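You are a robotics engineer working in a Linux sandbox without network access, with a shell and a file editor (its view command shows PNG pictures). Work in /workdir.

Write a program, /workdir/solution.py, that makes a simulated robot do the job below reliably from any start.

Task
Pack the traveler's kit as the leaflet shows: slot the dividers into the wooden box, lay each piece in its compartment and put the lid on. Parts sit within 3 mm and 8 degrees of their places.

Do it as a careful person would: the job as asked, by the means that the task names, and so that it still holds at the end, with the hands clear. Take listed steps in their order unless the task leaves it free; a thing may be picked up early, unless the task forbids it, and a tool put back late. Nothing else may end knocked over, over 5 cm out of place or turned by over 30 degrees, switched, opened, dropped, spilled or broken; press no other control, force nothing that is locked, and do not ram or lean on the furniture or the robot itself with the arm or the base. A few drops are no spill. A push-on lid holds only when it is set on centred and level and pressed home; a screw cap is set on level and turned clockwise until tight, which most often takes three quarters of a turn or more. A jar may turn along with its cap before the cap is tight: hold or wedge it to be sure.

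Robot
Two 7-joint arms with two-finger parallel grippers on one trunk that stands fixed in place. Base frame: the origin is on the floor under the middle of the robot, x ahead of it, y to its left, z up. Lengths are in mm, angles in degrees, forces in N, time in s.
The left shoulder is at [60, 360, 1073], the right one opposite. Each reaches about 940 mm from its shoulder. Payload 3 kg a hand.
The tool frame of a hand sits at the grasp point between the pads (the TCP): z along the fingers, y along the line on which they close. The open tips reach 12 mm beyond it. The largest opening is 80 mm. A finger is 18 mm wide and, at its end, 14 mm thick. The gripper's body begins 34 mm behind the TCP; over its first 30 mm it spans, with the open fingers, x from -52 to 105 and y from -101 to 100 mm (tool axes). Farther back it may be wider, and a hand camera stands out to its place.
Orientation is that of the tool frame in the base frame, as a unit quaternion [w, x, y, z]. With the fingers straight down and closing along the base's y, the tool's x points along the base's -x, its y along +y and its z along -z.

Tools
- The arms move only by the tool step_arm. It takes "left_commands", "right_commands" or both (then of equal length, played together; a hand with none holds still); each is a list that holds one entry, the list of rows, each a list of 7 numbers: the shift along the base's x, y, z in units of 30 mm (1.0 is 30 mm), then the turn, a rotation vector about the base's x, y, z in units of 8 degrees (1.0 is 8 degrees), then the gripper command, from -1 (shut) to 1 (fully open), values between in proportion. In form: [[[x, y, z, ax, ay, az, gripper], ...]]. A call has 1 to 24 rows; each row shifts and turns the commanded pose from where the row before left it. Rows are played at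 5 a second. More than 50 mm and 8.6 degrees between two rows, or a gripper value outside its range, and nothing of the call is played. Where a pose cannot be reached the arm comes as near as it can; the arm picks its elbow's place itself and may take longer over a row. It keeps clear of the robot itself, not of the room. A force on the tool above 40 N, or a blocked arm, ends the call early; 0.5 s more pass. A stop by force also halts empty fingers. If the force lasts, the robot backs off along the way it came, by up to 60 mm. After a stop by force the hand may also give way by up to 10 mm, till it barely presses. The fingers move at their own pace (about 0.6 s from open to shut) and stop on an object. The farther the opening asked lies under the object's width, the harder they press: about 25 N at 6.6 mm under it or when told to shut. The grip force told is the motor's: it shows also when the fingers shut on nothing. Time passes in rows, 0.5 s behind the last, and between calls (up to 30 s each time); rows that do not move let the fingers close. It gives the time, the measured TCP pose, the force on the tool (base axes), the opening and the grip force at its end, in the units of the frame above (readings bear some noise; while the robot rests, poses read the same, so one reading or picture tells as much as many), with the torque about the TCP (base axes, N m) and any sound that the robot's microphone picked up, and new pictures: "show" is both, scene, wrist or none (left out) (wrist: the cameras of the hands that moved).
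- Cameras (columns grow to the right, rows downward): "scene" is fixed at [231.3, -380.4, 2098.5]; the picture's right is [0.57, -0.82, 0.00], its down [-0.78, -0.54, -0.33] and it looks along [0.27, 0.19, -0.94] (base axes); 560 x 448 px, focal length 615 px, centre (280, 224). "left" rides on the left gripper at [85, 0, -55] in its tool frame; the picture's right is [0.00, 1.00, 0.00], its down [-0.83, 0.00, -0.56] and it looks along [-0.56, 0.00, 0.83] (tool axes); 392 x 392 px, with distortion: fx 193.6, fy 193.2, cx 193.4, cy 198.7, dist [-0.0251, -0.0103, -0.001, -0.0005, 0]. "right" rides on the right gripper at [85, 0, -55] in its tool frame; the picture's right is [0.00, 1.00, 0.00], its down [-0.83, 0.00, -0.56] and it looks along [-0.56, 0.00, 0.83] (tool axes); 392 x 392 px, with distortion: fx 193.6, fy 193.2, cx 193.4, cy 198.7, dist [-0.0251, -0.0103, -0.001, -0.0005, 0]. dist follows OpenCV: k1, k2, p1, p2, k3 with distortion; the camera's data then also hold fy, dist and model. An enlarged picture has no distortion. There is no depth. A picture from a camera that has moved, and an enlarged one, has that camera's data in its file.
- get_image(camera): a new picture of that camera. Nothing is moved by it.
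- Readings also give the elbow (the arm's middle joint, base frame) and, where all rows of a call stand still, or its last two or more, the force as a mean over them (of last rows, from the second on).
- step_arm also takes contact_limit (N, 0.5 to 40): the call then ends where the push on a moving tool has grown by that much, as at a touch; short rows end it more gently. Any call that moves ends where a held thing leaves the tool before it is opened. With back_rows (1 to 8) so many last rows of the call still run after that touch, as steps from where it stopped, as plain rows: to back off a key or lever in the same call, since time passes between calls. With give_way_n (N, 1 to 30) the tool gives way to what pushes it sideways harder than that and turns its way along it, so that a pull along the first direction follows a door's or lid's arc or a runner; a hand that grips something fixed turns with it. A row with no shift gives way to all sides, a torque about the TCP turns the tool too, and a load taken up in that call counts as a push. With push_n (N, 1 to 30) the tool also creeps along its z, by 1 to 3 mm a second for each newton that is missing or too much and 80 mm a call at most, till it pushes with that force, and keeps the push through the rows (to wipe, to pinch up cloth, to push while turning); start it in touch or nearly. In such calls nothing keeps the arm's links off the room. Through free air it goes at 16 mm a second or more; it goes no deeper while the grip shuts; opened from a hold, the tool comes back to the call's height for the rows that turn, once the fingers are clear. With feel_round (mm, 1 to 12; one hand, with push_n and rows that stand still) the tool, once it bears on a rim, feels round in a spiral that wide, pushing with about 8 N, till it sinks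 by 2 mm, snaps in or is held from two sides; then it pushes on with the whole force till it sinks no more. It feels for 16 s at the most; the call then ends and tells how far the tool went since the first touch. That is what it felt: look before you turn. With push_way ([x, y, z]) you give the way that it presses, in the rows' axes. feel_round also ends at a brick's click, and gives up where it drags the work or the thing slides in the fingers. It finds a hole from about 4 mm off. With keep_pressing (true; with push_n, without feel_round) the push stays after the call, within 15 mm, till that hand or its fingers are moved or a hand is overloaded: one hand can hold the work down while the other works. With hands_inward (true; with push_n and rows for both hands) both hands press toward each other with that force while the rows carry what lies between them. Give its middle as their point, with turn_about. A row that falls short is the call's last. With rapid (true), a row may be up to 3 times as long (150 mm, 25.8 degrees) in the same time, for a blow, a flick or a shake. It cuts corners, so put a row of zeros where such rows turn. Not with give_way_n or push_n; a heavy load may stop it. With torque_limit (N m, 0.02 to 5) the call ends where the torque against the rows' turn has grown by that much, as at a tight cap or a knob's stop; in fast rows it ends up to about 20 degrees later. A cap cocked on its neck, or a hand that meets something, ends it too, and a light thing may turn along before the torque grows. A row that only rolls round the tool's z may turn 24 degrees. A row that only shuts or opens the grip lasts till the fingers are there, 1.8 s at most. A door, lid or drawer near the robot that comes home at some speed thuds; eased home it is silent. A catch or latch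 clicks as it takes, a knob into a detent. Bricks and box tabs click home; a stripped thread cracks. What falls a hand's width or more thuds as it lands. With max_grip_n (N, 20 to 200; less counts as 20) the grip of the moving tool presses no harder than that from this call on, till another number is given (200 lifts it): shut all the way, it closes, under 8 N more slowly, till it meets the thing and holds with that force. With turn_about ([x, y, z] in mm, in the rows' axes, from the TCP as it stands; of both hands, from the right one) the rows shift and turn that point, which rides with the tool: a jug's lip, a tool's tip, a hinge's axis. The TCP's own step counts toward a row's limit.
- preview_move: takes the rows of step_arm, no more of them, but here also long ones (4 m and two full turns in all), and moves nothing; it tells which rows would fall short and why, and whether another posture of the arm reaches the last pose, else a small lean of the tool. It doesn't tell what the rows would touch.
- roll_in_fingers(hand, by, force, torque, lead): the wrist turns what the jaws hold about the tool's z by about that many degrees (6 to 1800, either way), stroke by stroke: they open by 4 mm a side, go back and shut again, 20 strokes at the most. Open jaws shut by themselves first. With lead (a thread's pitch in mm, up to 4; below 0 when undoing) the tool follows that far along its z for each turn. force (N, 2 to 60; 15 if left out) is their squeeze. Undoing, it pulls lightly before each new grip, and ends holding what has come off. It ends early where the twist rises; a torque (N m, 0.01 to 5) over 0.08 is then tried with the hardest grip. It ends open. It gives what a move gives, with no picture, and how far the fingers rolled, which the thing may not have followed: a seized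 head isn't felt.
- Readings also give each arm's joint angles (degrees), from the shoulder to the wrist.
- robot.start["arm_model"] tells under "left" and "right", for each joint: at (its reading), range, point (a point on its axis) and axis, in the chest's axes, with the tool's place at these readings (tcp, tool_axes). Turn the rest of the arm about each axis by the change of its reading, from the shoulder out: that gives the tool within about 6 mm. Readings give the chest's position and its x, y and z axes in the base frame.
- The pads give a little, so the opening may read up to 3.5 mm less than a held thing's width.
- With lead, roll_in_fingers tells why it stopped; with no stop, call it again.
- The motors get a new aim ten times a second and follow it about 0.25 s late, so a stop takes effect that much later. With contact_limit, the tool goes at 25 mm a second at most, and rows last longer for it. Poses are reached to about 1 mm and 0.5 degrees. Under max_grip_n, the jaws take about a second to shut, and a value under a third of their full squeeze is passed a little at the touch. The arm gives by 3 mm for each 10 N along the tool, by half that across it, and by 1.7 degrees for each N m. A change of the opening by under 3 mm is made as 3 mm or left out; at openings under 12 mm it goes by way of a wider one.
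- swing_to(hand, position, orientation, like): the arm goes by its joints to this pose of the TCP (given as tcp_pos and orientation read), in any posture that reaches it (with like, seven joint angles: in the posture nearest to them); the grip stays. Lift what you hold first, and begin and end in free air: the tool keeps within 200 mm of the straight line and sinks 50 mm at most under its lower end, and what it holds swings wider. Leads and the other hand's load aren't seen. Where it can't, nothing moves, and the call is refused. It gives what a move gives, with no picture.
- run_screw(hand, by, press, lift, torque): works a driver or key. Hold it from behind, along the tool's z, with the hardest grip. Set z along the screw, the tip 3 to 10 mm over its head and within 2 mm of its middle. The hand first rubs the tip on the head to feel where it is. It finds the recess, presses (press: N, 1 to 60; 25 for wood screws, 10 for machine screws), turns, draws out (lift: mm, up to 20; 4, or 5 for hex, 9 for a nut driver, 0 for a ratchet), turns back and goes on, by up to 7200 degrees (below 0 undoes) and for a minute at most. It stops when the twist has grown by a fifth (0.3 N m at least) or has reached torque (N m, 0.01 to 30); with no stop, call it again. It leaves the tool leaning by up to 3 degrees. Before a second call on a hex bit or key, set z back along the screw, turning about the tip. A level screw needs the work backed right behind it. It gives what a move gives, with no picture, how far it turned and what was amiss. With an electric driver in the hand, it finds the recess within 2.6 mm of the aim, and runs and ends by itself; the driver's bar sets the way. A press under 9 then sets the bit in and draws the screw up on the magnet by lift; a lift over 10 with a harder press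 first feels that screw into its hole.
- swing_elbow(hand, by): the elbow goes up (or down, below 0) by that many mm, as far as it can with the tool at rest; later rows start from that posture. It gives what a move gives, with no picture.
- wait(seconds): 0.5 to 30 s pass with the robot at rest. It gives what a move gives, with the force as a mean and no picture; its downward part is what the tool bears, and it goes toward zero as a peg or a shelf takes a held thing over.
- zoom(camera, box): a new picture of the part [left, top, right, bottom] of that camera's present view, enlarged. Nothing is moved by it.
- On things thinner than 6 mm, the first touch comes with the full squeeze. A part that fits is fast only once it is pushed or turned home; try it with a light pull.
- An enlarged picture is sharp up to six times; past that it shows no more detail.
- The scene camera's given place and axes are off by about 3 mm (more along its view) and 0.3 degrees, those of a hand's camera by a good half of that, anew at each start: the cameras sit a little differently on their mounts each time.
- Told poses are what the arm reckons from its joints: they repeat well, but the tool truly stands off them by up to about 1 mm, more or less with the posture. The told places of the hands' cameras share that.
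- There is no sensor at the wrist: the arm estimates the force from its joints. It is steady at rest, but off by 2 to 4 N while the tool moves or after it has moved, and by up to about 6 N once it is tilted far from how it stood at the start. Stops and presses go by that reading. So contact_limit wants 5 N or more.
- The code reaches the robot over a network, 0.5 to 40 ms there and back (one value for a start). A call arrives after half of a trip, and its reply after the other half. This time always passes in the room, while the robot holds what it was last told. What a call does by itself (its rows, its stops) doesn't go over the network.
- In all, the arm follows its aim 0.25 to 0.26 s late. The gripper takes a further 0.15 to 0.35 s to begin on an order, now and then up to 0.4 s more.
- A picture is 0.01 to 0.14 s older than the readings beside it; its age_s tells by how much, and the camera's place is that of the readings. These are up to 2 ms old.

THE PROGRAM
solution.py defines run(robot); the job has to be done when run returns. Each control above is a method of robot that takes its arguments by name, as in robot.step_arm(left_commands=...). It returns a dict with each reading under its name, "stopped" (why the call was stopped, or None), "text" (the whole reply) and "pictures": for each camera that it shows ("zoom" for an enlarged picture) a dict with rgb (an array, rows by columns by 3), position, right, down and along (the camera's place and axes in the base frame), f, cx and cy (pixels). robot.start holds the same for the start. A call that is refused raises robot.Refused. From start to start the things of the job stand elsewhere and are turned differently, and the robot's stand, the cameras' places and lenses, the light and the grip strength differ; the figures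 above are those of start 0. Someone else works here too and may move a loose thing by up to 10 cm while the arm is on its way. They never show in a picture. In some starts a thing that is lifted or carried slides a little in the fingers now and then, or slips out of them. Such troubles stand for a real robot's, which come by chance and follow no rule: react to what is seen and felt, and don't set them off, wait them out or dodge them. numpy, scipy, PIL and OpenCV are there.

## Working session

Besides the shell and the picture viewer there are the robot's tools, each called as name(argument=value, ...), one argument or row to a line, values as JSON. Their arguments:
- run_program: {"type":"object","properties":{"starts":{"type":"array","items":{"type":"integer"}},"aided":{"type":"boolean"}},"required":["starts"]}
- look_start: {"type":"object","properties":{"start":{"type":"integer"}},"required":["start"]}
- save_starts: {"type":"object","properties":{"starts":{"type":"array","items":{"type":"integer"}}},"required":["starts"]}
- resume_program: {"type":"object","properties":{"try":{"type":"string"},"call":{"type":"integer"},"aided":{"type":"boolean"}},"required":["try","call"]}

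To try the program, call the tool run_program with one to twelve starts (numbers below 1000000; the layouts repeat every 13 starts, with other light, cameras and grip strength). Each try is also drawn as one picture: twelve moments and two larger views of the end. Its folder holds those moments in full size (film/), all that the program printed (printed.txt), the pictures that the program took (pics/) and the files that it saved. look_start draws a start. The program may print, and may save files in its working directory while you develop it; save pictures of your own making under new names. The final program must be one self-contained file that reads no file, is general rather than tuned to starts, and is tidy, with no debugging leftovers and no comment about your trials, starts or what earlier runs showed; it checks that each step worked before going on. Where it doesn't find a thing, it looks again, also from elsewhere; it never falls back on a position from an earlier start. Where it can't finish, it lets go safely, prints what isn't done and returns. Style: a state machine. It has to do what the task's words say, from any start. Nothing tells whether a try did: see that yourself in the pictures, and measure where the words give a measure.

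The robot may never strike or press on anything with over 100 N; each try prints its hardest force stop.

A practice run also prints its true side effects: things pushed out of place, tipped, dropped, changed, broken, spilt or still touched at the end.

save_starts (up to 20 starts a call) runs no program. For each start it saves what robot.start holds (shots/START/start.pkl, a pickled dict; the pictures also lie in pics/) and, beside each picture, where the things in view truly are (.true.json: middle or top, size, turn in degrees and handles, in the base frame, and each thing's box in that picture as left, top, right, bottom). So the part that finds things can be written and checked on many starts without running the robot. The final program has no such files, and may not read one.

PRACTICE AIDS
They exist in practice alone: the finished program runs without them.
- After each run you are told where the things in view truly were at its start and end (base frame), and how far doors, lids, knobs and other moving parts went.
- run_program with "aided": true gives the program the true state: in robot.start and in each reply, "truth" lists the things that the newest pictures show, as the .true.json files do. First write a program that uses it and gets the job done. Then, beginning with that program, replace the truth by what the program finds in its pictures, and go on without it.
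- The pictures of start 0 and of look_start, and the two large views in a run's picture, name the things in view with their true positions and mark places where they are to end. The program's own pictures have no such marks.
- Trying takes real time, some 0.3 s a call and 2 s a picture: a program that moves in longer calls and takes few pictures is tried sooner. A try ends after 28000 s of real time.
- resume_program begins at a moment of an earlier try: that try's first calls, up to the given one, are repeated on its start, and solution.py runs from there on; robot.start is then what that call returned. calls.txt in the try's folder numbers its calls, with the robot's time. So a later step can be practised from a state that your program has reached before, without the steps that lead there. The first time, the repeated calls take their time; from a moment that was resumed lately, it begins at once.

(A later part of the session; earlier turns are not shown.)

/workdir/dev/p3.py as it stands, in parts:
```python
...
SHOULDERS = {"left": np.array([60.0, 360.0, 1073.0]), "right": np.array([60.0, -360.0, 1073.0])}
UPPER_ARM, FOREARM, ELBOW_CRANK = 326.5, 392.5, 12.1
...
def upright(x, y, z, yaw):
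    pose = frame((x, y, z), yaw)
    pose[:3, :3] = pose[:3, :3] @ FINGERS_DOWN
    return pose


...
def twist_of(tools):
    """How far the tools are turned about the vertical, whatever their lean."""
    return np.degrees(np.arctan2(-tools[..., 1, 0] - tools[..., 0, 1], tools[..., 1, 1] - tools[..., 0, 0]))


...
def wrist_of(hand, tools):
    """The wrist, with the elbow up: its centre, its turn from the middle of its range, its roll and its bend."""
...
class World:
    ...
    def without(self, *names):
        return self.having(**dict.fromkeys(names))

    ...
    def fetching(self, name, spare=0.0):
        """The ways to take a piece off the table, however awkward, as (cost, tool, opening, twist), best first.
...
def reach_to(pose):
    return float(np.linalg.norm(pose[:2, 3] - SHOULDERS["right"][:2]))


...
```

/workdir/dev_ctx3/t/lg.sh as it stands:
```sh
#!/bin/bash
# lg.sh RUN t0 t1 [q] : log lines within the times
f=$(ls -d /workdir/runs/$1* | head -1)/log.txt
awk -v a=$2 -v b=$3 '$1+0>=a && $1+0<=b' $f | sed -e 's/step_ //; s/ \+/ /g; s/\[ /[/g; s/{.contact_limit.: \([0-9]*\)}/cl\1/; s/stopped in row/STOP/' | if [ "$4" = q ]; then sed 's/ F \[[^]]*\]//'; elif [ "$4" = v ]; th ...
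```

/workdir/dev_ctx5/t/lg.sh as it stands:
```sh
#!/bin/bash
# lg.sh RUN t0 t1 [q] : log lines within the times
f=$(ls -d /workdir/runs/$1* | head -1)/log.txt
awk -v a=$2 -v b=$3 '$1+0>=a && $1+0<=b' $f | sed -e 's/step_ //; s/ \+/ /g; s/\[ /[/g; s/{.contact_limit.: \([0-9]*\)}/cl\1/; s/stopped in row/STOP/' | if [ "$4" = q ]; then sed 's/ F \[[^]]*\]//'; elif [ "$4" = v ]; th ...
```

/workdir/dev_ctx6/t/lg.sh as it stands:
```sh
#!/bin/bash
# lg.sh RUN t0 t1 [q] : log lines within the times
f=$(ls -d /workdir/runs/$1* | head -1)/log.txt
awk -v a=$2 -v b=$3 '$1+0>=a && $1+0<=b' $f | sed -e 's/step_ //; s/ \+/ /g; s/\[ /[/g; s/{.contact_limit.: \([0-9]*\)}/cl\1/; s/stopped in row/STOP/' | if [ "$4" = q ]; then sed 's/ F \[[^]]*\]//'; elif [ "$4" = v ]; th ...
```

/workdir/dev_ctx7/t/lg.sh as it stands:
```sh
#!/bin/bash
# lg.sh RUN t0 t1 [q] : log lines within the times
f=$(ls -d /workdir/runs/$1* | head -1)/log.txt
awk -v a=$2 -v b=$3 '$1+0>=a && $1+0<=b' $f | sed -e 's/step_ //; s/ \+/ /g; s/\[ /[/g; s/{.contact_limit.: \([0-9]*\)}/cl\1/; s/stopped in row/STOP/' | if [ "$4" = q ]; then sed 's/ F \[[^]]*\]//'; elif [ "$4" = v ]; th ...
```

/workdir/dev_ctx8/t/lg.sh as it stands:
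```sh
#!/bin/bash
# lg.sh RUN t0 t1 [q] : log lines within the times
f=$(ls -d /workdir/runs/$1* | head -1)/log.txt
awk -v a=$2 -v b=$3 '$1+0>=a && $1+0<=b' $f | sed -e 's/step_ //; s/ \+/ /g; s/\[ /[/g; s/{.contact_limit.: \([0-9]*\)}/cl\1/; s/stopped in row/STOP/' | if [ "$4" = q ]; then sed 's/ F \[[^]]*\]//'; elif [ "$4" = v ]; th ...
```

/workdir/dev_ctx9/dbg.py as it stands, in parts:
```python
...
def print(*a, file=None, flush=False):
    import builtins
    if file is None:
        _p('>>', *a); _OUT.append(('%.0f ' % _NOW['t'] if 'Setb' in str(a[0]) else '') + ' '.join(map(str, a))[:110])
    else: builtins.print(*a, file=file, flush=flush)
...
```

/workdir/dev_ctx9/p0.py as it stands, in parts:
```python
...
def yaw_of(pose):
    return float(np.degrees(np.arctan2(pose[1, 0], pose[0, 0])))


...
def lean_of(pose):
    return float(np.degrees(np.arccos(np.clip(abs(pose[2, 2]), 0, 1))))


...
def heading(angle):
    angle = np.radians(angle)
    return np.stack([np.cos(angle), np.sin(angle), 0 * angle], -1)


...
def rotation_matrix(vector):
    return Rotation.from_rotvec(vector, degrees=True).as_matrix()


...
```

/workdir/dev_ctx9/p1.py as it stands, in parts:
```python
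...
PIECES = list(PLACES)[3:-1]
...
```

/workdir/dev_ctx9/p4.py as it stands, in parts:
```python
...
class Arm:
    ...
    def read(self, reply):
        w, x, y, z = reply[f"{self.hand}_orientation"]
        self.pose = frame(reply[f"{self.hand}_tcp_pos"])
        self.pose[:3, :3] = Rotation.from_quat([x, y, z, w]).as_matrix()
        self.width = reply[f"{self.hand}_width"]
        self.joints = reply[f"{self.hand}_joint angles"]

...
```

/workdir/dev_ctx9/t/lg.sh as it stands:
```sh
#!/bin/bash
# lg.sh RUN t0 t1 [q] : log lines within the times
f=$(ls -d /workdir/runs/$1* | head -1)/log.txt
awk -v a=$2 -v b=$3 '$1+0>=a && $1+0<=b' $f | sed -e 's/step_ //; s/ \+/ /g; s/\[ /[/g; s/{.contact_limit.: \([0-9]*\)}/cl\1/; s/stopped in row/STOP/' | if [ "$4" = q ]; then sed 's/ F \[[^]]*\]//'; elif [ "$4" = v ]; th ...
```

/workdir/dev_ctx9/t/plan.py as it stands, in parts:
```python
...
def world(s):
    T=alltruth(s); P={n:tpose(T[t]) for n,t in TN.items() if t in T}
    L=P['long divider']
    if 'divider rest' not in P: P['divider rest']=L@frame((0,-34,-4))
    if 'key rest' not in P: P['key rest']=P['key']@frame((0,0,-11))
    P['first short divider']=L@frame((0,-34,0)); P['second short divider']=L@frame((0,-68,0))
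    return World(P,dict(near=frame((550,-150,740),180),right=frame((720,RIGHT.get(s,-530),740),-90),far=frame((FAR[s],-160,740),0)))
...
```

View /workdir/runs/038_start105/film.png

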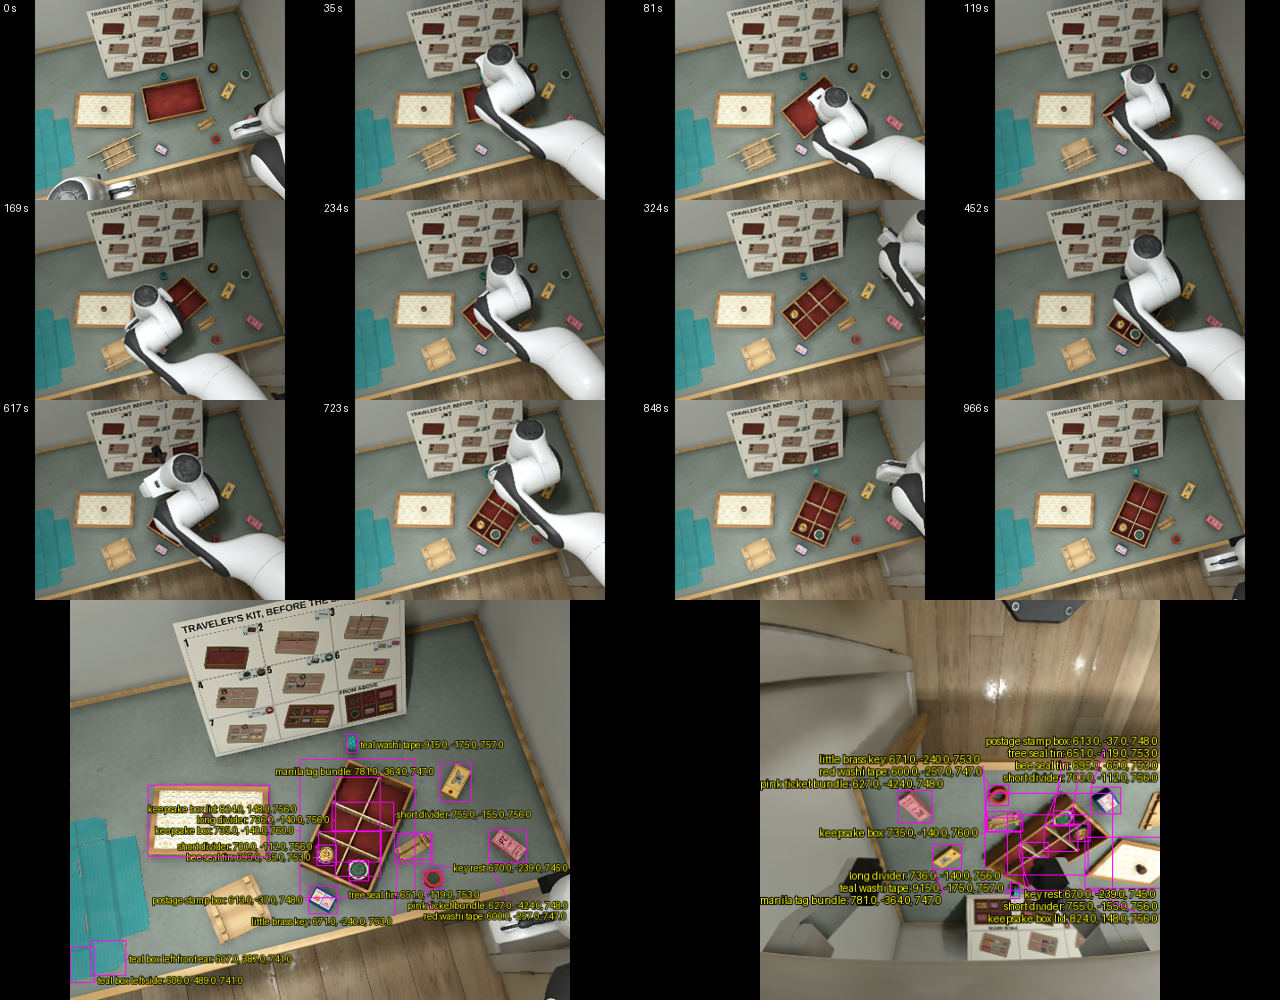

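```bash
cd /workdir && W=150 dev/t/lg.sh 038 255 910 v | grep -v "STATE choose\|v\[[0-9]*, \|STATE recover\|STATE survey" | head -110
```

```text
 255.9 STATE stage bee tin
 268.5 ident44 bee tin v[36] q0.93 [839.4 -300.4 740. ] 112.7/0.0 moved [0.1 1.3 0. ] -3.0 err [0.4 -0.4 0. ] -0.3 tilt 0
 268.5 STATE plan_packing bee tin
 268.5 STATE fetch bee tin
 274.6 fit45 bee tin v[37] q0.85 [839.9 -300.6 740. ] 112.7/0.0 moved [-0.4 -0.4 0. ] 0.0 err [0.9 -0.6 0. ] -0.3 tilt 0
 274.6 sign bee tin 0.0
 280.3 held46 bee tin v[38] q0.71 [839.7 -301. 740.6] 112.7/1.3 moved [-0. 0. 0.6] 0.0 err [0.6 -0.9 0.6] -0.3 tilt 0
 280.3 slip xyz [0.5 -0. -0.6] pitch -1.3
 281.7 STATE lay bee tin
 295.9 held47 bee tin v[39] q0.79 [755.9 -44.3 810. ] -62.0/0.2 moved [0.7 0.4 0.5] 0.0 err [-0.1 -0.3 1. ] 0.0 tilt 0
 295.9 slip xyz [0.4 0.2 -0.5] pitch 1.4
 295.9 seal moved False
 295.9 fit48 box v[40] q0.87 [762.1 -130.6 739.9] -62.0/0.0 moved [0.2 -0.3 -0.1] -0.2 err [0.1 -0.6 -0.1] 0.0 tilt 0
 302.3 STATE verify bee tin
 312.0 fit49 box v[41] q0.90 [762.4 -129.9 740.6] -62.0/0.0 moved [-0.4 0.6 0.6] 0.0 err [0.4 0.1 0.6] 0.0 tilt 0
 312.0 fit50 box v[42] q0.87 [762.4 -130.1 740.6] -62.0/0.0 moved [0.1 -0.1 0. ] 0.0 err [0.4 -0.1 0.6] 0.0 tilt 0
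 312.0 ident51 bee tin v[43] q0.78 [756.1 -44.2 745.6] -62.0/0.0 moved [0.8 0.4 0. ] 0.0 err [0.1 -0.2 0.6] 0.0 tilt 0
 312.0 ident52 bee tin v[44] q0.72 [756.2 -44.3 745.6] -63.0/0.0 moved [0.8 0.4 0. ] -1.0 err [0.2 -0.3 0.6] -1.0 tilt 0
 312.0 ident53 bee tin v[44] q0.72 [756.2 -44.3 745.6] -64.0/0.0 moved [0.2 -0.3 0. ] -64.0 err [0.2 -0.3 0.6] -2.0 tilt 0
 312.0 off bee tin [0.8 0.4 0. ] 0.0 lean 0.0
 317.4 ident54 tree tin v[45] q0.84 [834.3 -459.2 740. ] 161.0/0.0 moved [1.5 0.2 0. ] 161.0 err [1.3 -0.2 0. ] 0.0 tilt 0
 317.4 STATE plan_packing tree tin
 317.4 STATE fetch tree tin
 325.8 fit55 tree tin v[46] q0.65 [834. -459.9 740. ] 161.0/0.0 moved [0. 0.7 0. ] -0.0 err [1. -0.9 0. ] 0.0 tilt 0
 325.8 sign tree tin 0.0
 331.4 held56 tree tin v[47] q0.67 [834.5 -461. 740.5] 161.0/3.0 moved [-1. 0.8 0.5] -0.0 err [1.3 -1.7 0.5] -0.0 tilt 0
 331.4 slip xyz [-0.3 0.2 -0.5] pitch -3.0
 332.8 STATE lay tree tin
 344.6 held57 tree tin v[48] q0.58 [694.8 -74.7 809.4] -62.1/3.5 moved [-0.2 -0.1 0. ] -0.0 err [-0.3 1.9 0.4] 0.9 tilt 0
 344.6 slip xyz [0.1 0.2 -0. ] pitch -0.6
 344.6 seal moved False
 344.6 fit58 box v[49] q0.96 [762.3 -129.6 739.8] -62.0/0.0 moved [-0.4 0.1 -0.2] -0.0 err [0.3 0.4 -0.2] 0.0 tilt 0
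 351.0 STATE verify tree tin
 356.0 fit59 box v[50] q0.90 [762. -129.3 740.3] -62.0/0.0 moved [-0.4 -0.2 0.3] 0.0 err [-0. -0.3 0.3] 0.0 tilt 0
 356.0 fit60 box v[51] q0.95 [762. -129.2 740.3] -62.0/0.0 moved [-0.1 0.1 0. ] 0.0 err [-0. -0.2 0.3] 0.0 tilt 0
 356.0 ident61 tree tin v[52] q0.97 [693.7 -75.7 745.3] -62.0/0.0 moved [0.2 -0.7 0. ] 0.0 err [-0.3 0.3 0.3] 1.0 tilt 0
 356.0 off tree tin [0.2 -0.7 0. ] 0.0 lean 0.0
 359.7 sign teal tape 0.0
 359.7 ident62 teal tape v[53] q0.98 [912.6 -122.4 740. ] 0.0/0.0 moved [3. 0.1 0. ] 0.0 err [-0.4 -0.4 0.5] -162.0 tilt 0
 359.7 STATE plan_packing teal tape
 359.7 STATE plan_clearing teal tape
 359.7 SETBACK no way to the teal tape was found
 359.7 >> Setback: no way to the teal tape was found.
 375.1 STATE slide_box teal tape
 388.3 fit72 box v[57] q0.85 [761.9 -129.7 740.5] -62.0/0.0 moved [0.5 0.1 0.5] 0.1 err [-0.1 -0.7 0.5] -0.0 tilt 0
 396.1 fit73 box v[58] q0.92 [761.3 -129.1 739.8] -61.9/0.0 moved [-0.8 -0.3 -0.2] 0.1 err [-0.7 -0.1 -0.2] 0.1 tilt 0
 414.7 fit74 box v[59] q0.90 [736.9 -139.2 740.2] -47.2/0.0 moved [-0.5 -0.4 0.2] 0.0 err [-0.1 -0.2 0.2] -0.2 tilt 0
 417.9 sign teal tape 0.0
 417.9 ident75 teal tape v[60] q0.98 [912.4 -122.3 740. ] 0.0/0.0 moved [0. -0.2 0. ] 0.0 err [-0.6 -0.3 0.5] -162.0 tilt 0
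 417.9 STATE plan_packing teal tape
 417.9 STATE plan_clearing teal tape
 417.9 STATE drag teal tape
 448.8 sign teal tape 0.0
 448.8 ident76 teal tape v[61] q0.99 [913.1 -124.1 740. ] 0.1/0.0 moved [0.9 -1.7 0. ] 0.0 err [0.1 -0.1 0.5] -161.9 tilt 0
 448.8 STATE plan_packing teal tape
 448.8 STATE plan_clearing teal tape
 448.8 STATE drag teal tape
 480.0 sign teal tape 0.0
 480.0 ident77 teal tape v[62] q0.98 [914.5 -126.3 740. ] 0.1/0.0 moved [1.5 -2. 0. ] 0.0 err [-0.5 -0.3 0.5] -161.9 tilt 0
 480.0 STATE plan_packing teal tape
 480.0 STATE plan_clearing teal tape
 480.0 STATE drag teal tape
 512.1 sign teal tape 0.0
 512.1 ident78 teal tape v[63] q0.98 [914.3 -129.3 740. ] 0.2/0.0 moved [0.8 -2.6 0. ] 0.0 err [-0.7 -0.3 0.5] -161.8 tilt 0
 512.1 STATE plan_packing teal tape
 512.1 STATE plan_clearing teal tape
 512.1 STATE drag teal tape
 544.2 sign teal tape 0.0
 544.2 ident79 teal tape v[64] q0.98 [915.6 -132.1 740. ] 0.0/0.0 moved [1. -3.4 0. ] -0.0 err [-0.4 -0.1 0.5] -161.0 tilt 0
 544.2 STATE plan_packing teal tape
 544.2 STATE plan_clearing teal tape
 544.2 STATE drag teal tape
 576.4 sign teal tape 0.0
 576.4 ident80 teal tape v[65] q0.99 [916.1 -134.4 740. ] -0.1/0.0 moved [1.2 -2. 0. ] 0.0 err [0.1 -0.4 0.5] -162.1 tilt 0
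 576.4 STATE plan_packing teal tape
 576.4 STATE plan_clearing teal tape
 576.4 STATE drag teal tape
 608.3 sign teal tape 0.0
 608.3 ident81 teal tape v[66] q0.98 [917.4 -136.4 740. ] 0.0/0.0 moved [0.9 -2.2 0. ] -0.0 err [0.4 -0.4 0.5] -162.0 tilt 0
 608.3 STATE plan_packing teal tape
 608.3 STATE plan_clearing teal tape
 608.3 STATE drag teal tape
 641.4 sign teal tape 0.0
 641.4 ident82 teal tape v[67] q0.98 [917.8 -139.8 740. ] -0.0/0.0 moved [1.4 -3.3 0. ] 0.0 err [-0.2 0.2 0.5] -162.0 tilt 0
 641.4 STATE plan_packing teal tape
 641.4 STATE plan_clearing teal tape
 641.4 SETBACK no way to the teal tape was found
 641.4 >> Setback: no way to the teal tape was found.
 666.6 sign teal tape 0.0
 666.6 ident92 teal tape v[71] q0.98 [917.7 -139.4 740. ] -0.0/0.0 moved [-0.2 -0.4 0. ] 0.0 err [-0.3 0.6 0.5] -162.0 tilt 0
 666.6 STATE plan_packing teal tape
 666.6 STATE plan_clearing teal tape
 666.6 STATE drag teal tape
 700.5 sign teal tape 0.0
 700.5 ident93 teal tape v[72] q0.98 [918.3 -142.1 740. ] 0.0/0.0 moved [1.4 -2.3 0. ] 0.0 err [-0.7 -0.1 0.5] -161.0 tilt 0
 700.5 STATE plan_packing teal tape
 700.5 STATE plan_clearing teal tape
 700.5 SETBACK no way to the teal tape was found
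 700.5 >> Setback: no way to the teal tape was found.
 728.0 STATE slide_box teal tape
 737.8 fit104 box v[78] q0.90 [735.3 -139.7 740.5] -47.7/0.0 moved [0.5 -0.1 0.5] 0.1 err [0.3 -0.7 0.5] 0.3 tilt 0
 747.1 fit105 box v[79] q0.91 [735.3 -139.4 740. ] -47.6/0.0 moved [-0.2 0.2 0. ] 0.1 err [0.3 -0.4 0. ] 0.4 tilt 0
 764.0 fit106 box v[80] q0.87 [735.3 -139.5 740.1] -37.8/0.0 moved [0.3 -0.1 0.1] -0.1 err [0.3 0.5 0.1] 0.2 tilt 0
 768.7 sign teal tape 0.0
 768.7 ident107 teal tape v[81] q0.98 [918.8 -142.1 740. ] 0.0/0.0 moved [-0.7 0.1 0. ] 0.0 err [-0.2 -0.1 0.5] -161.0 tilt 0
 768.7 STATE plan_packing teal tape
 768.7 STATE plan_clearing teal tape
 768.7 STATE drag teal tape
 807.6 sign teal tape 0.0
 807.6 ident108 teal tape v[82] q0.38 [912.2 -180.2 740. ] -0.1/0.0 moved [1.6 4.6 0. ] 0.0 err [-2.8 -5.2 -9.5] -174.1 tilt 90
```

```bash
cd /workdir && W=230 dev/t/lg.sh 038 417 480 | grep '#' | head -40; echo; W=230 dev/t/lg.sh 038 768 808 | grep '#' | tail -14; echo; grep -n "STATE drag teal" runs/03[0-7]*/log.txt | head -20
```

```text
 420.5 #326 r n10 [804.1, -133.0, 964.5] yaw 73.7 lean 5.8 w 59.7 F [0.6, -0.3, -1.7] 
 423.4 #327 r n12 [807.2, -108.2, 965.1] yaw 144.2 lean 12.6 w 59.7 F [-1.0, 1.0, -2.3] 
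 424.5 #328 swing r n0 [807.3, -108.3, 964.8] yaw 144.1 lean 12.7 w 59.7 F [-1.1, 1.4, -2.1] 
 426.8 #329 r n9 [809.5, -89.8, 964.9] yaw -164.9 lean 18.1 w 59.7 F [-1.3, -0.1, 0.5] 
 427.7 #330 swing r n0 [809.9, -90.8, 964.8] yaw -165.0 lean 18.1 w 59.7 F [-0.1, 1.5, -0.1] 
 429.0 #331 r n3 [902.4, -90.5, 964.3] yaw -164.9 lean 35.0 w 59.7 F [-0.6, 0.5, -2.4] 
 430.9 #332 r n6 [902.4, -90.4, 782.2] yaw -164.9 lean 35.0 w 59.7 F [0.3, 1.0, -0.8] 
 433.1 #333 r n10 [902.2, -90.1, 764.5] yaw -164.9 lean 35.0 w 59.7 F [-0.1, 1.5, -1.0] cl5 STOP 9 (right hand): the force on the tool changed by as much as was asked; the commanded pose now lies on the row's line, as far along as
 434.3 #334 r n3 [902.6, -90.1, 764.1] yaw -165.0 lean 35.2 w 59.7 F [-0.4, 1.4, -0.6] cl5 STOP 3 (right hand): the force on the tool changed by as much as was asked; the commanded pose now lies on the row's line, as far along as 
 435.0 #335 r n24 [902.2, -90.5, 763.5] yaw -164.8 lean 35.2 w 59.7 F [-0.8, 2.1, 3.1] {'push_n': 8, 'push_way': [0, 0, -1]} SHORT : row 1 (row 1: the arm is stretched; short by 0.0 mm and 0.0 degrees)
 436.1 #336 r n3 [902.7, -90.2, 773.1] yaw -164.7 lean 34.9 w 59.7 F [-0.6, 0.3, 0.7] 
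 437.8 #337 r n6 [902.8, -90.8, 962.9] yaw -164.7 lean 34.8 w 59.7 F [-0.2, 1.4, -1.5] 
 438.9 #338 r n3 [810.0, -90.2, 965.3] yaw -164.8 lean 18.0 w 59.7 F [0.1, 0.6, -1.4] 
 441.4 #339 r n10 [807.7, -111.0, 963.5] yaw 137.3 lean 12.3 w 59.7 F [-0.8, 0.3, -1.6] 
 444.4 #340 r n12 [804.7, -135.4, 964.6] yaw 66.7 lean 5.2 w 59.7 F [-1.1, 2.5, -0.4] 
 445.5 #341 swing r n0 [804.1, -135.2, 964.6] yaw 66.8 lean 5.1 w 59.7 F [0.0, 0.3, -0.7] 
 447.8 #342 r n9 [801.4, -153.9, 964.2] yaw 15.3 lean 0.1 w 59.7 F [-0.5, 0.0, -0.4] 
 451.5 #345 r n10 [804.2, -132.9, 965.2] yaw 73.4 lean 5.8 w 59.7 F [-1.3, 0.6, 0.1] 
 454.4 #346 r n12 [807.8, -109.6, 964.7] yaw 144.4 lean 13.0 w 59.7 F [0.5, 0.8, -0.9] 
 455.5 #347 swing r n0 [807.7, -109.9, 964.5] yaw 144.4 lean 13.0 w 59.7 F [-0.8, 0.2, -2.4] 
 457.8 #348 r n9 [809.7, -92.2, 964.3] yaw -164.8 lean 18.1 w 59.7 F [-1.3, -0.7, -2.3] 
 458.7 #349 swing r n0 [810.2, -92.1, 964.7] yaw -164.8 lean 18.1 w 59.7 F [0.4, -0.4, -2.4] 
 459.8 #350 r n3 [902.5, -92.5, 964.9] yaw -164.7 lean 34.7 w 59.7 F [-0.5, 1.2, -1.6] 
 461.5 #351 r n6 [902.9, -92.5, 783.1] yaw -164.8 lean 35.1 w 59.7 F [-0.7, -0.1, -2.0] 
 463.8 #352 r n10 [902.8, -92.8, 764.4] yaw -164.8 lean 35.0 w 59.7 F [-1.3, 1.0, 0.0] cl5 STOP 9 (right hand): the force on the tool changed by as much as was asked; the commanded pose now lies on the row's line, as far along as 
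 465.1 #353 r n3 [902.9, -92.2, 763.4] yaw -164.8 lean 35.0 w 59.7 F [-2.1, 0.3, 0.0] cl5 STOP 3 (right hand): the force on the tool changed by as much as was asked; the commanded pose now lies on the row's line, as far along as t
 465.8 #354 r n24 [902.9, -92.4, 763.1] yaw -164.8 lean 35.3 w 59.7 F [-1.5, 1.6, 3.7] {'push_n': 8, 'push_way': [0, 0, -1]} SHORT : row 1 (row 1: the arm is stretched; short by 0.0 mm and 0.0 degrees)
 466.9 #355 r n3 [903.0, -92.3, 772.8] yaw -164.8 lean 35.1 w 59.7 F [-1.0, 1.5, -0.1] 
 468.8 #356 r n6 [903.2, -92.2, 964.3] yaw -164.8 lean 35.2 w 59.7 F [0.5, 0.9, -2.1] 
 470.0 #357 r n3 [809.8, -92.1, 964.8] yaw -164.9 lean 18.1 w 59.7 F [0.5, 0.6, -0.4] 
 472.5 #358 r n10 [807.6, -112.5, 964.6] yaw 137.5 lean 12.3 w 59.7 F [-1.9, 0.2, -1.7] 
 475.5 #359 r n12 [804.6, -136.5, 963.8] yaw 66.8 lean 5.3 w 59.7 F [-1.4, 0.5, -2.6] 
 476.7 #360 swing r n0 [804.7, -137.3, 964.7] yaw 66.9 lean 5.0 w 59.7 F [-0.2, 1.0, -0.8] 
 479.0 #361 r n9 [802.2, -154.8, 964.3] yaw 15.2 lean 0.0 w 59.7 F [1.6, 1.1, -1.8] 

 782.1 #560 r n6 [925.4, -184.9, 782.3] yaw -164.9 lean 34.8 w 59.7 F [-0.1, 2.1, -1.2] 
 783.9 #561 r n10 [925.7, -184.7, 770.4] yaw -164.9 lean 34.8 w 59.7 F [-1.5, 0.0, 0.9] cl5 STOP 7 (right hand): the force on the tool changed by as much as was asked; the commanded pose now lies on the row's line, as far along as
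 785.1 #562 r n6 [926.0, -184.8, 770.3] yaw -164.9 lean 34.8 w 59.7 F [-1.1, -0.5, -0.2] cl5 STOP 4 (right hand): the force on the tool changed by as much as was asked; the commanded pose now lies on the row's line, as far along a
 790.1 #563 r n22 [917.9, -228.2, 759.6] yaw -165.2 lean 34.9 w 59.7 F [-1.6, 2.9, 6.3] {'push_n': 8, 'push_way': [0, 0, -1]} 
 791.2 #564 r n3 [917.9, -229.1, 768.0] yaw -165.3 lean 35.0 w 59.7 F [0.2, 0.6, -1.0] 
 792.9 #565 r n6 [917.9, -229.1, 941.7] yaw -165.2 lean 34.9 w 59.7 F [-2.6, 0.4, -1.8] 
 793.9 #566 swing r n0 [917.5, -228.1, 941.6] yaw -165.2 lean 34.5 w 59.7 F [-0.3, 1.6, -2.4] 
 795.5 #567 r n4 [809.3, -228.6, 941.8] yaw -165.1 lean 18.1 w 59.7 F [-0.5, 0.8, -2.4] 
 798.1 #568 r n10 [809.7, -220.7, 941.9] yaw 136.1 lean 12.3 w 59.7 F [-1.6, 2.7, -0.8] 
 799.1 #569 swing r n0 [809.8, -220.7, 942.0] yaw 136.2 lean 12.2 w 59.7 F [-1.8, 1.2, -2.2] 
 802.1 #570 r n12 [809.8, -211.5, 941.7] yaw 64.0 lean 5.3 w 59.7 F [-1.0, -0.1, -1.8] 
 803.2 #571 swing r n0 [809.8, -211.4, 942.2] yaw 64.1 lean 5.2 w 59.7 F [-0.5, -0.6, -2.2] 
 805.6 #572 r n9 [810.0, -204.9, 942.1] yaw 11.6 lean 0.3 w 59.7 F [-0.8, 2.3, -1.3] 
 806.6 #573 r n1 [814.4, -204.4, 942.3] yaw 11.7 lean 0.3 w 59.7 F [-0.2, 1.9, -0.1] 

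runs/031_start66/log.txt:405: 437.5 STATE drag teal tape
runs/032_start66/log.txt:324: 356.5 STATE drag teal tape
runs/034_start1002/log.txt:323: 346.2 STATE drag teal tape
runs/037_start1002/log.txt:325: 355.6 STATE drag teal tape
runs/037_start1002/log.txt:352: 389.4 STATE drag teal tape
```

```bash
cd /workdir && sed -n 1,30p dev/t/plan.py; cat > /tmp/t1.py <<'E'
exec(open('/workdir/dev/t/plan.py').read().split("\nif __name__")[0])
w=world(1)
for n,p in w.poses.items(): print(n,p[:3,3].round(),round(yaw_of(p)))
print({k:(p[:2,3].round(),round(yaw_of(p))) for k,p in w.borders.items()})
ways=w.without('box').fetching('teal tape')
print(len(ways))
for c,t,o,tw in ways[:8]: print(round(c,2),t[:3,3].round(),'twist',round(float(twist_of(t))),'lean',round(lean_of(t)))
for k in range(13):
    w=world(k)
    print(k,[(n[:4],round(reach_to(p))) for n,p in w.poses.items() if n in PIECES and not w.without(*[o for o in w.poses if o!=n]).fetching(n)],[(n[:4],round(reach_to(p))) for n,p in w.poses.items() if n in PIECES and reach_to(p)>840])
E
python3 /tmp/t1.py; for r in 031_start66 032_start66 034_start1002 037_start1002; do grep -A40 "STATE drag teal" runs/$r/log.txt | grep -B2 -A0 push_n | cut -c1-260 | sed 's/ F \[[^]]*\]//'; grep "ident.*teal" runs/$r/log.txt | cut -c1-110| head -4; done
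```

```text
exec(open('/workdir/dev/t/lib.py').read())
FAR=[936,956,940,948,952,940,966,950,944,958,948,962,950]; RIGHT={4:-630,10:-580}
def world(s):
    T=alltruth(s); P={n:tpose(T[t]) for n,t in TN.items() if t in T}
    L=P['long divider']
    if 'divider rest' not in P: P['divider rest']=L@frame((0,-34,-4))
    if 'key rest' not in P: P['key rest']=P['key']@frame((0,0,-11))
    P['first short divider']=L@frame((0,-34,0)); P['second short divider']=L@frame((0,-68,0))
    return World(P,dict(near=frame((550,-150,740),180),right=frame((720,RIGHT.get(s,-530),740),-90),far=frame((FAR[s],-160,740),0)))
def desc(m): return f"yaw{yaw_of(m.take)-180+360*(yaw_of(m.take)<45):.0f}/t{lean_of(m.take):.0f}/c{m.cost:.1f}"
def sim(w,log):
    todo=list(PLACES)
    def stage(n,later=None):
        m=w.staging(n,later)
        if not m: log(f'NOSTAGE {n}'); return False
        tw=w.fetching(n)[0][3]
        P=m.leave@inverse(m.take)@w.poses[n]@frame(yaw=tw); w.poses[n]=frame((*P[:2,3],740),yaw_of(P)); log(f'stage {n[:6]} {desc(m)} tw{tw} ->{np.round(w.poses[n][:2,3])}'); return True
    def slide(names):
        g=w.box_goal(names)
        if not g: log('NOGOAL'); return False
        for n in g[1]:
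            if not stage(n,g[0]): return False
        d=g[0][:2,3]-w.poses['box'][:2,3]; log(f"slide {np.round(d)} {wrap(yaw_of(g[0])-yaw_of(w.poses['box'])):.0f}")
        D=g[0]@inverse(w.poses['box'])
        for n in PLACES:
            if n not in todo: w.poses[n]=D@w.poses[n]
        w.poses['box']=g[0]; return True
    if not w.serves(todo): slide(todo) or slide(todo[:-1])
    for n in list(todo):
        for k in range(6):
box [ 795. -131.  740.] -92
lid [824. 148. 740.] -105
divider rest [638. 130. 740.] -79
key rest [ 670. -239.  740.] -73
long divider [671. 136. 744.] -79
bee tin [ 896. -335.  740.] 111
tree tin [ 833. -459.  740.] 161
teal tape [ 913. -122.  740.] 162
stamp box [613. -37. 740.] -133
pink tickets [ 627. -424.  740.] 36
manila tags [ 781. -364.  740.] -44
red tape [ 600. -257.  740.] -128
key [ 671. -240.  751.] -73
first short divider [638. 130. 744.] -79
second short divider [604. 123. 744.] -79
{'near': (array([ 550., -150.]), 180), 'right': (array([ 720., -530.]), -90), 'far': (array([ 956., -160.]), 0)}
44
5.53 [ 910. -122.  757.] twist -178 lean 39
5.64 [ 910. -123.  757.] twist -168 lean 39
5.71 [ 910. -122.  757.] twist -178 lean 42
5.85 [ 905. -122.  757.] twist -178 lean 36
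5.88 [ 905. -122.  757.] twist -178 lean 39
5.9 [ 910. -122.  761.] twist -178 lean 39
5.95 [ 905. -124.  757.] twist -168 lean 39
5.97 [ 905. -124.  757.] twist -168 lean 36
0 [] []
1 [] [('teal', 886)]
2 [] []
3 [] [('bee ', 856), ('teal', 862)]
4 [] []
5 [] []
6 [] [('red ', 886)]
7 [] [('red ', 878)]
8 [] [('mani', 870)]
9 [('mani', 849)] [('bee ', 870), ('mani', 849)]
10 [] [('bee ', 843)]
11 [] []
12 [] [('red ', 871)]
 453.3 #350 step_ r n10 [910.1, -122.4, 770.0] yaw -165.0 lean 34.9 w 13.6 q [16, 84, -1, 38, 2, 23, -180, -272] {'contact_limit': 5} stopped in row 8 (right hand): the force on the tool changed by as much as was asked; the commanded pose n
 454.6 #351 step_ r n6 [909.9, -122.2, 769.9] yaw -165.1 lean 35.0 w 13.6 q [16, 84, -1, 38, 2, 23, -180, -272] {'contact_limit': 5} stopped in row 4 (right hand): the force on the tool changed by as much as was asked; the commanded pose no
 460.0 #352 step_ r n24 [864.6, -83.9, 769.4] yaw -164.9 lean 35.1 w 13.8 q [22, 72, -4, 62, 1, 11, -174, -245] {'push_n': 8, 'push_way': [0, 0, -1]}  
 463.5 #353 step_ r n15 [832.9, -58.2, 766.3] yaw -164.9 lean 34.5 w 13.6 q [26, 68, -6, 71, 0, 8, -171, -228] {'push_n': 8, 'push_way': [0, 0, -1]}  
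 437.5   ident80 teal tape v[63] q0.99 [ 912.8 -123.6  740. ] 0.0/0.0 moved [-0.2 -0.9  0. ] 0.0 err [-0.2 -1.
 477.4   ident81 teal tape v[64] q0.17 [833.5 -57.7 740. ] 0.0/0.0 moved [-2.7  1.3  0. ] 0.0 err [-27.5  20.3
 477.4   ident82 teal tape v[65] q0.15 [833.6 -57.6 740. ] 0.0/0.0 moved [-2.5  1.5  0. ] 0.0 err [-27.4  20.4
 477.4   ident83 teal tape v[65] q0.99 [861.5 -78.5 740. ] 0.0/0.0 moved [ 7.5 -2.5  0. ] 0.0 err [ 0.5 -0.5  
 371.9 #287 step_ r n10 [909.6, -124.3, 770.0] yaw -164.8 lean 34.8 w 13.6 q [16, 83, 0, 39, 0, 22, -180, -273] {'contact_limit': 5} stopped in row 7 (right hand): the force on the tool changed by as much as was asked; the commanded pose no
 373.1 #288 step_ r n6 [909.5, -124.3, 770.0] yaw -164.8 lean 34.8 w 13.6 q [16, 83, 0, 39, 0, 22, -180, -273] {'contact_limit': 5} stopped in row 3 (right hand): the force on the tool changed by as much as was asked; the commanded pose now
 378.4 #289 step_ r n24 [864.9, -85.7, 769.8] yaw -164.8 lean 34.9 w 13.8 q [21, 71, -3, 62, -1, 11, -174, -249] {'push_n': 8, 'push_way': [0, 0, -1]}  
 381.9 #290 step_ r n15 [834.5, -61.7, 770.3] yaw -164.8 lean 34.9 w 14.2 q [25, 67, -6, 72, -2, 7, -169, -231] {'push_n': 8, 'push_way': [0, 0, -1]}  
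 356.5   ident62 teal tape v[53] q0.99 [ 912.8 -123.5  740. ] 0.0/0.0 moved [ 1.5 -0.   0. ] 0.0 err [-0.2 -1.
 395.4   ident63 teal tape v[54] q0.24 [831.3 -56.8 740. ] 0.1/0.0 moved [-6.6  4.5  0. ] 0.0 err [-24.7  14.2
 395.4   ident64 teal tape v[55] q0.30 [851.9 -70.3 740. ] 0.1/0.0 moved [13.9 -9.   0. ] 0.0 err [-4.1  0.7  
 395.4   ident65 teal tape v[55] q0.99 [856.9 -72.  740. ] 0.0/0.0 moved [0.9 0.  0. ] 0.0 err [ 0.9 -1.   0.5
 361.2 #286 step_ r n10 [908.3, -121.5, 769.6] yaw -165.0 lean 34.9 w 13.5 q [17, 83, -2, 40, 3, 22, -180, -270] {'contact_limit': 5} stopped in row 8 (right hand): the force on the tool changed by as much as was asked; the commanded pose no
 362.4 #287 step_ r n5 [909.1, -121.3, 769.4] yaw -165.0 lean 34.9 w 13.5 q [17, 84, -2, 39, 3, 23, -180, -270] {'contact_limit': 5} stopped in row 3 (right hand): the force on the tool changed by as much as was asked; the commanded pose now
 367.7 #288 step_ r n24 [849.5, -100.6, 762.0] yaw -164.9 lean 34.5 w 13.5 q [21, 68, -3, 70, 2, 7, -177, -250] {'push_n': 8, 'push_way': [0, 0, -1]}  
 369.2 #289 step_ r n5 [843.1, -97.9, 758.1] yaw -164.8 lean 34.3 w 13.5 q [21, 68, -3, 72, 2, 6, -176, -248] {'push_n': 8, 'push_way': [0, 0, -1]}  
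 346.2   ident62 teal tape v[53] q0.99 [ 911.6 -123.2  740. ] 0.0/0.0 moved [ 0.2 -0.3  0. ] 0.0 err [-1.4 -1.
 382.6   ident63 teal tape v[54] q0.07 [ 845.6 -100.4  740. ] 0.1/0.0 moved [-0.5 -1.   0. ] 0.0 err [-39.4   
 382.6   ident64 teal tape v[55] q0.14 [856.9 -97.8 740. ] 0.1/0.0 moved [10.9  1.7  0. ] 0.0 err [-28.1   9.2
 382.6   ident65 teal tape v[55] q0.06 [851.1 -92.1 740. ] 0.0/0.0 moved [-6.9  3.9  0. ] 0.0 err [-33.9  14.9
 370.7 #288 step_ r n10 [918.2, -157.0, 769.4] yaw -165.0 lean 34.9 w 59.7 q [14, 84, -1, 39, 4, 22, -185, -285] {'contact_limit': 5} stopped in row 8 (right hand): the force on the tool changed by as much as was asked; the commanded pose n
 371.8 #289 step_ r n5 [918.6, -156.6, 769.5] yaw -165.1 lean 35.0 w 59.7 q [14, 84, -1, 38, 4, 23, -184, -285] {'contact_limit': 5} stopped in row 3 (right hand): the force on the tool changed by as much as was asked; the commanded pose no
 375.7 #290 step_ r n17 [894.2, -142.7, 765.4] yaw -165.4 lean 35.8 w 59.4 q [15, 75, -1, 56, 4, 13, -183, -275] {'push_n': 8, 'push_way': [0, 0, -1]}  
--
 404.1 #308 step_ r n10 [902.4, -118.9, 769.5] yaw -165.1 lean 29.9 w 14.5 q [17, 83, -3, 37, 3, 30, -180, -269] {'contact_limit': 5} stopped in row 7 (right hand): the force on the tool changed by as much as was asked; the commanded pose n
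 405.2 #309 step_ r n5 [902.8, -118.5, 769.5] yaw -165.1 lean 29.9 w 14.5 q [17, 84, -3, 36, 3, 30, -180, -269] {'contact_limit': 5} stopped in row 3 (right hand): the force on the tool changed by as much as was asked; the commanded pose no
 409.1 #310 step_ r n17 [878.6, -104.6, 769.1] yaw -165.0 lean 30.4 w 14.5 q [19, 74, -3, 55, 2, 21, -178, -256] {'push_n': 8, 'push_way': [0, 0, -1]}  
 355.6   ident62 teal tape v[53] q0.99 [ 911.4 -123.3  740. ] 0.0/0.0 moved [-0.  -0.5  0. ] 0.0 err [-1.6 -1.
 389.4   ident63 teal tape v[54] q0.13 [ 883. -106.  740.] -0.5/0.0 moved [-5.2  2.8  0. ] -0.0 err [-25.   16
 389.4   ident64 teal tape v[55] q0.11 [ 873.3 -107.3  740. ] -0.5/0.0 moved [-14.9   1.4   0. ] -0.0 err [-34
 389.4   ident65 teal tape v[55] q0.99 [ 907.2 -123.2  740. ] 0.0/0.0 moved [1.2 0.8 0. ] 0.0 err [-0.8 -1.2  
```

```bash
cd /workdir && grep "#33[2-6] " runs/038_start105/log.txt | cut -c1-170; cat > /tmp/t2.py <<'E'
exec(open('/workdir/dev/t/plan.py').read().split("\nif __name__")[0])
import re
def pose(x,y,z,tw,lean,dirn):
    p=upright(x,y,z,tw); p[:3,:3]=rotation_matrix(lean*heading(dirn-90))@p[:3,:3]; return p
for a in [(902.2,-90.5,763.5,-165,35,15.6),(910,-122.4,770,-165,35,15.6),(918.2,-157,769.4,-165,35,15.6),(902.4,-118.9,769.5,-165,30,15.6)]:
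    p=pose(*a); c,turn,roll,bend=wrist_of('right',p); print(a,UPPER_ARM+FOREARM-np.linalg.norm(c-SHOULDERS['right']),turn,roll,bend)
E
python3 /tmp/t2.py; grep -h SHORT runs/03[1-8]*/log.txt | cut -c1-260 | sed 's/ F \[[^]]*\]//' | head -30
```

```text
 430.9 #332 step_ r n6 [902.4, -90.4, 782.2] yaw -164.9 lean 35.0 w 59.7 F [0.3, 1.0, -0.8] q [18, 82, -2, 40, 0, 23, -176, -259]   
 433.1 #333 step_ r n10 [902.2, -90.1, 764.5] yaw -164.9 lean 35.0 w 59.7 F [-0.1, 1.5, -1.0] q [18, 88, -2, 31, -1, 26, -176, -262] {'contact_limit': 5} stopped in row 9
 434.3 #334 step_ r n3 [902.6, -90.1, 764.1] yaw -165.0 lean 35.2 w 59.7 F [-0.4, 1.4, -0.6] q [18, 90, -2, 28, -1, 27, -176, -263] {'contact_limit': 5} stopped in row 3 
 435.0 #335 step_ r n24 [902.2, -90.5, 763.5] yaw -164.8 lean 35.2 w 59.7 F [-0.8, 2.1, 3.1] q [18, 88, -2, 31, -1, 25, -176, -262] {'push_n': 8, 'push_way': [0, 0, -1]} 
 436.1 #336 step_ r n3 [902.7, -90.2, 773.1] yaw -164.7 lean 34.9 w 59.7 F [-0.6, 0.3, 0.7] q [18, 85, -1, 36, -1, 24, -176, -261]   
(902.2, -90.5, 763.5, -165, 35, 15.6) -0.16728732768865484 -130.17955927862917 2.7276500193319455 27.60478602833501
(910, -122.4, 770, -165, 35, 15.6) 3.20270257482548 -134.3626114122855 0.02528038313566461 23.079239106109455
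(918.2, -157, 769.4, -165, 35, 15.6) 3.6592349003681193 -139.41038361649044 3.3996710059564994 22.75439788928574
(902.4, -118.9, 769.5, -165, 30, 15.6) 2.4564391304772926 -133.73523124907055 0.38405868409335736 30.002575305706692
 283.2 #211 step_ r n6 [676.5, 167.2, 781.2] yaw 102.8 lean 6.0 w 15.9 q [41, 84, -5, 24, 11, 69, -66, -155] {'contact_limit': 10} SHORT : row 3 (row 3: the arm is stretched; short by 5.0 mm and 0.0 degrees)
 328.7 #245 step_ r n6 [675.2, 167.1, 773.7] yaw 103.3 lean 5.8 w 15.9 q [39, 83, 1, 28, 5, 67, -66, -154] {'contact_limit': 10} SHORT : row 5 (row 5: the arm is stretched; short by 4.0 mm and 0.0 degrees)
 373.2 #279 step_ r n6 [675.6, 167.1, 777.2] yaw 103.5 lean 6.0 w 15.7 q [40, 82, -1, 28, 7, 68, -66, -154] {'contact_limit': 10} SHORT : row 4 (row 4: the arm is stretched; short by 4.0 mm and 0.0 degrees)
 435.0 #335 step_ r n24 [902.2, -90.5, 763.5] yaw -164.8 lean 35.2 w 59.7 q [18, 88, -2, 31, -1, 25, -176, -262] {'push_n': 8, 'push_way': [0, 0, -1]} SHORT : row 1 (row 1: the arm is stretched; short by 0.0 mm and 0.0 degrees)
 465.8 #354 step_ r n24 [902.9, -92.4, 763.1] yaw -164.8 lean 35.3 w 59.7 q [19, 90, -3, 29, 1, 26, -176, -263] {'push_n': 8, 'push_way': [0, 0, -1]} SHORT : row 1 (row 1: the arm is stretched; short by 0.0 mm and 0.0 degrees)
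 497.7 #373 step_ r n24 [902.8, -94.6, 762.6] yaw -164.7 lean 35.1 w 59.7 q [18, 88, -2, 32, -1, 25, -176, -263] {'push_n': 8, 'push_way': [0, 0, -1]} SHORT : row 1 (row 1: the arm is stretched; short by 0.0 mm and 0.0 degrees)
 529.8 #392 step_ r n24 [903.8, -96.4, 761.3] yaw -165.0 lean 35.5 w 59.7 q [18, 89, -3, 30, 0, 25, -176, -264] {'push_n': 8, 'push_way': [0, 0, -1]} SHORT : row 2 (row 2: the arm is stretched; short by 0.0 mm and 0.0 degrees)
 561.9 #411 step_ r n24 [904.3, -100.0, 762.1] yaw -165.1 lean 35.3 w 59.7 q [19, 88, -4, 31, 2, 25, -177, -264] {'push_n': 8, 'push_way': [0, 0, -1]} SHORT : row 2 (row 2: the arm is stretched; short by 0.0 mm and 0.0 degrees)
 594.2 #430 step_ r n24 [905.8, -101.9, 762.3] yaw -165.0 lean 35.3 w 59.7 q [18, 90, -3, 28, 0, 27, -176, -267] {'push_n': 8, 'push_way': [0, 0, -1]} SHORT : row 2 (row 2: the arm is stretched; short by 0.0 mm and 0.0 degrees)
 626.2 #449 step_ r n24 [905.9, -104.1, 761.9] yaw -165.1 lean 35.0 w 59.7 q [17, 92, -1, 25, -2, 28, -176, -269] {'push_n': 8, 'push_way': [0, 0, -1]} SHORT : row 2 (row 2: the arm is stretched; short by 0.0 mm and 0.0 degrees)
 685.3 #492 step_ r n24 [906.3, -107.5, 761.9] yaw -165.1 lean 35.2 w 59.7 q [17, 94, -2, 21, -1, 30, -177, -271] {'push_n': 8, 'push_way': [0, 0, -1]} SHORT : row 1 (row 1: the arm is stretched; short by 0.0 mm and 0.0 degrees)
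```

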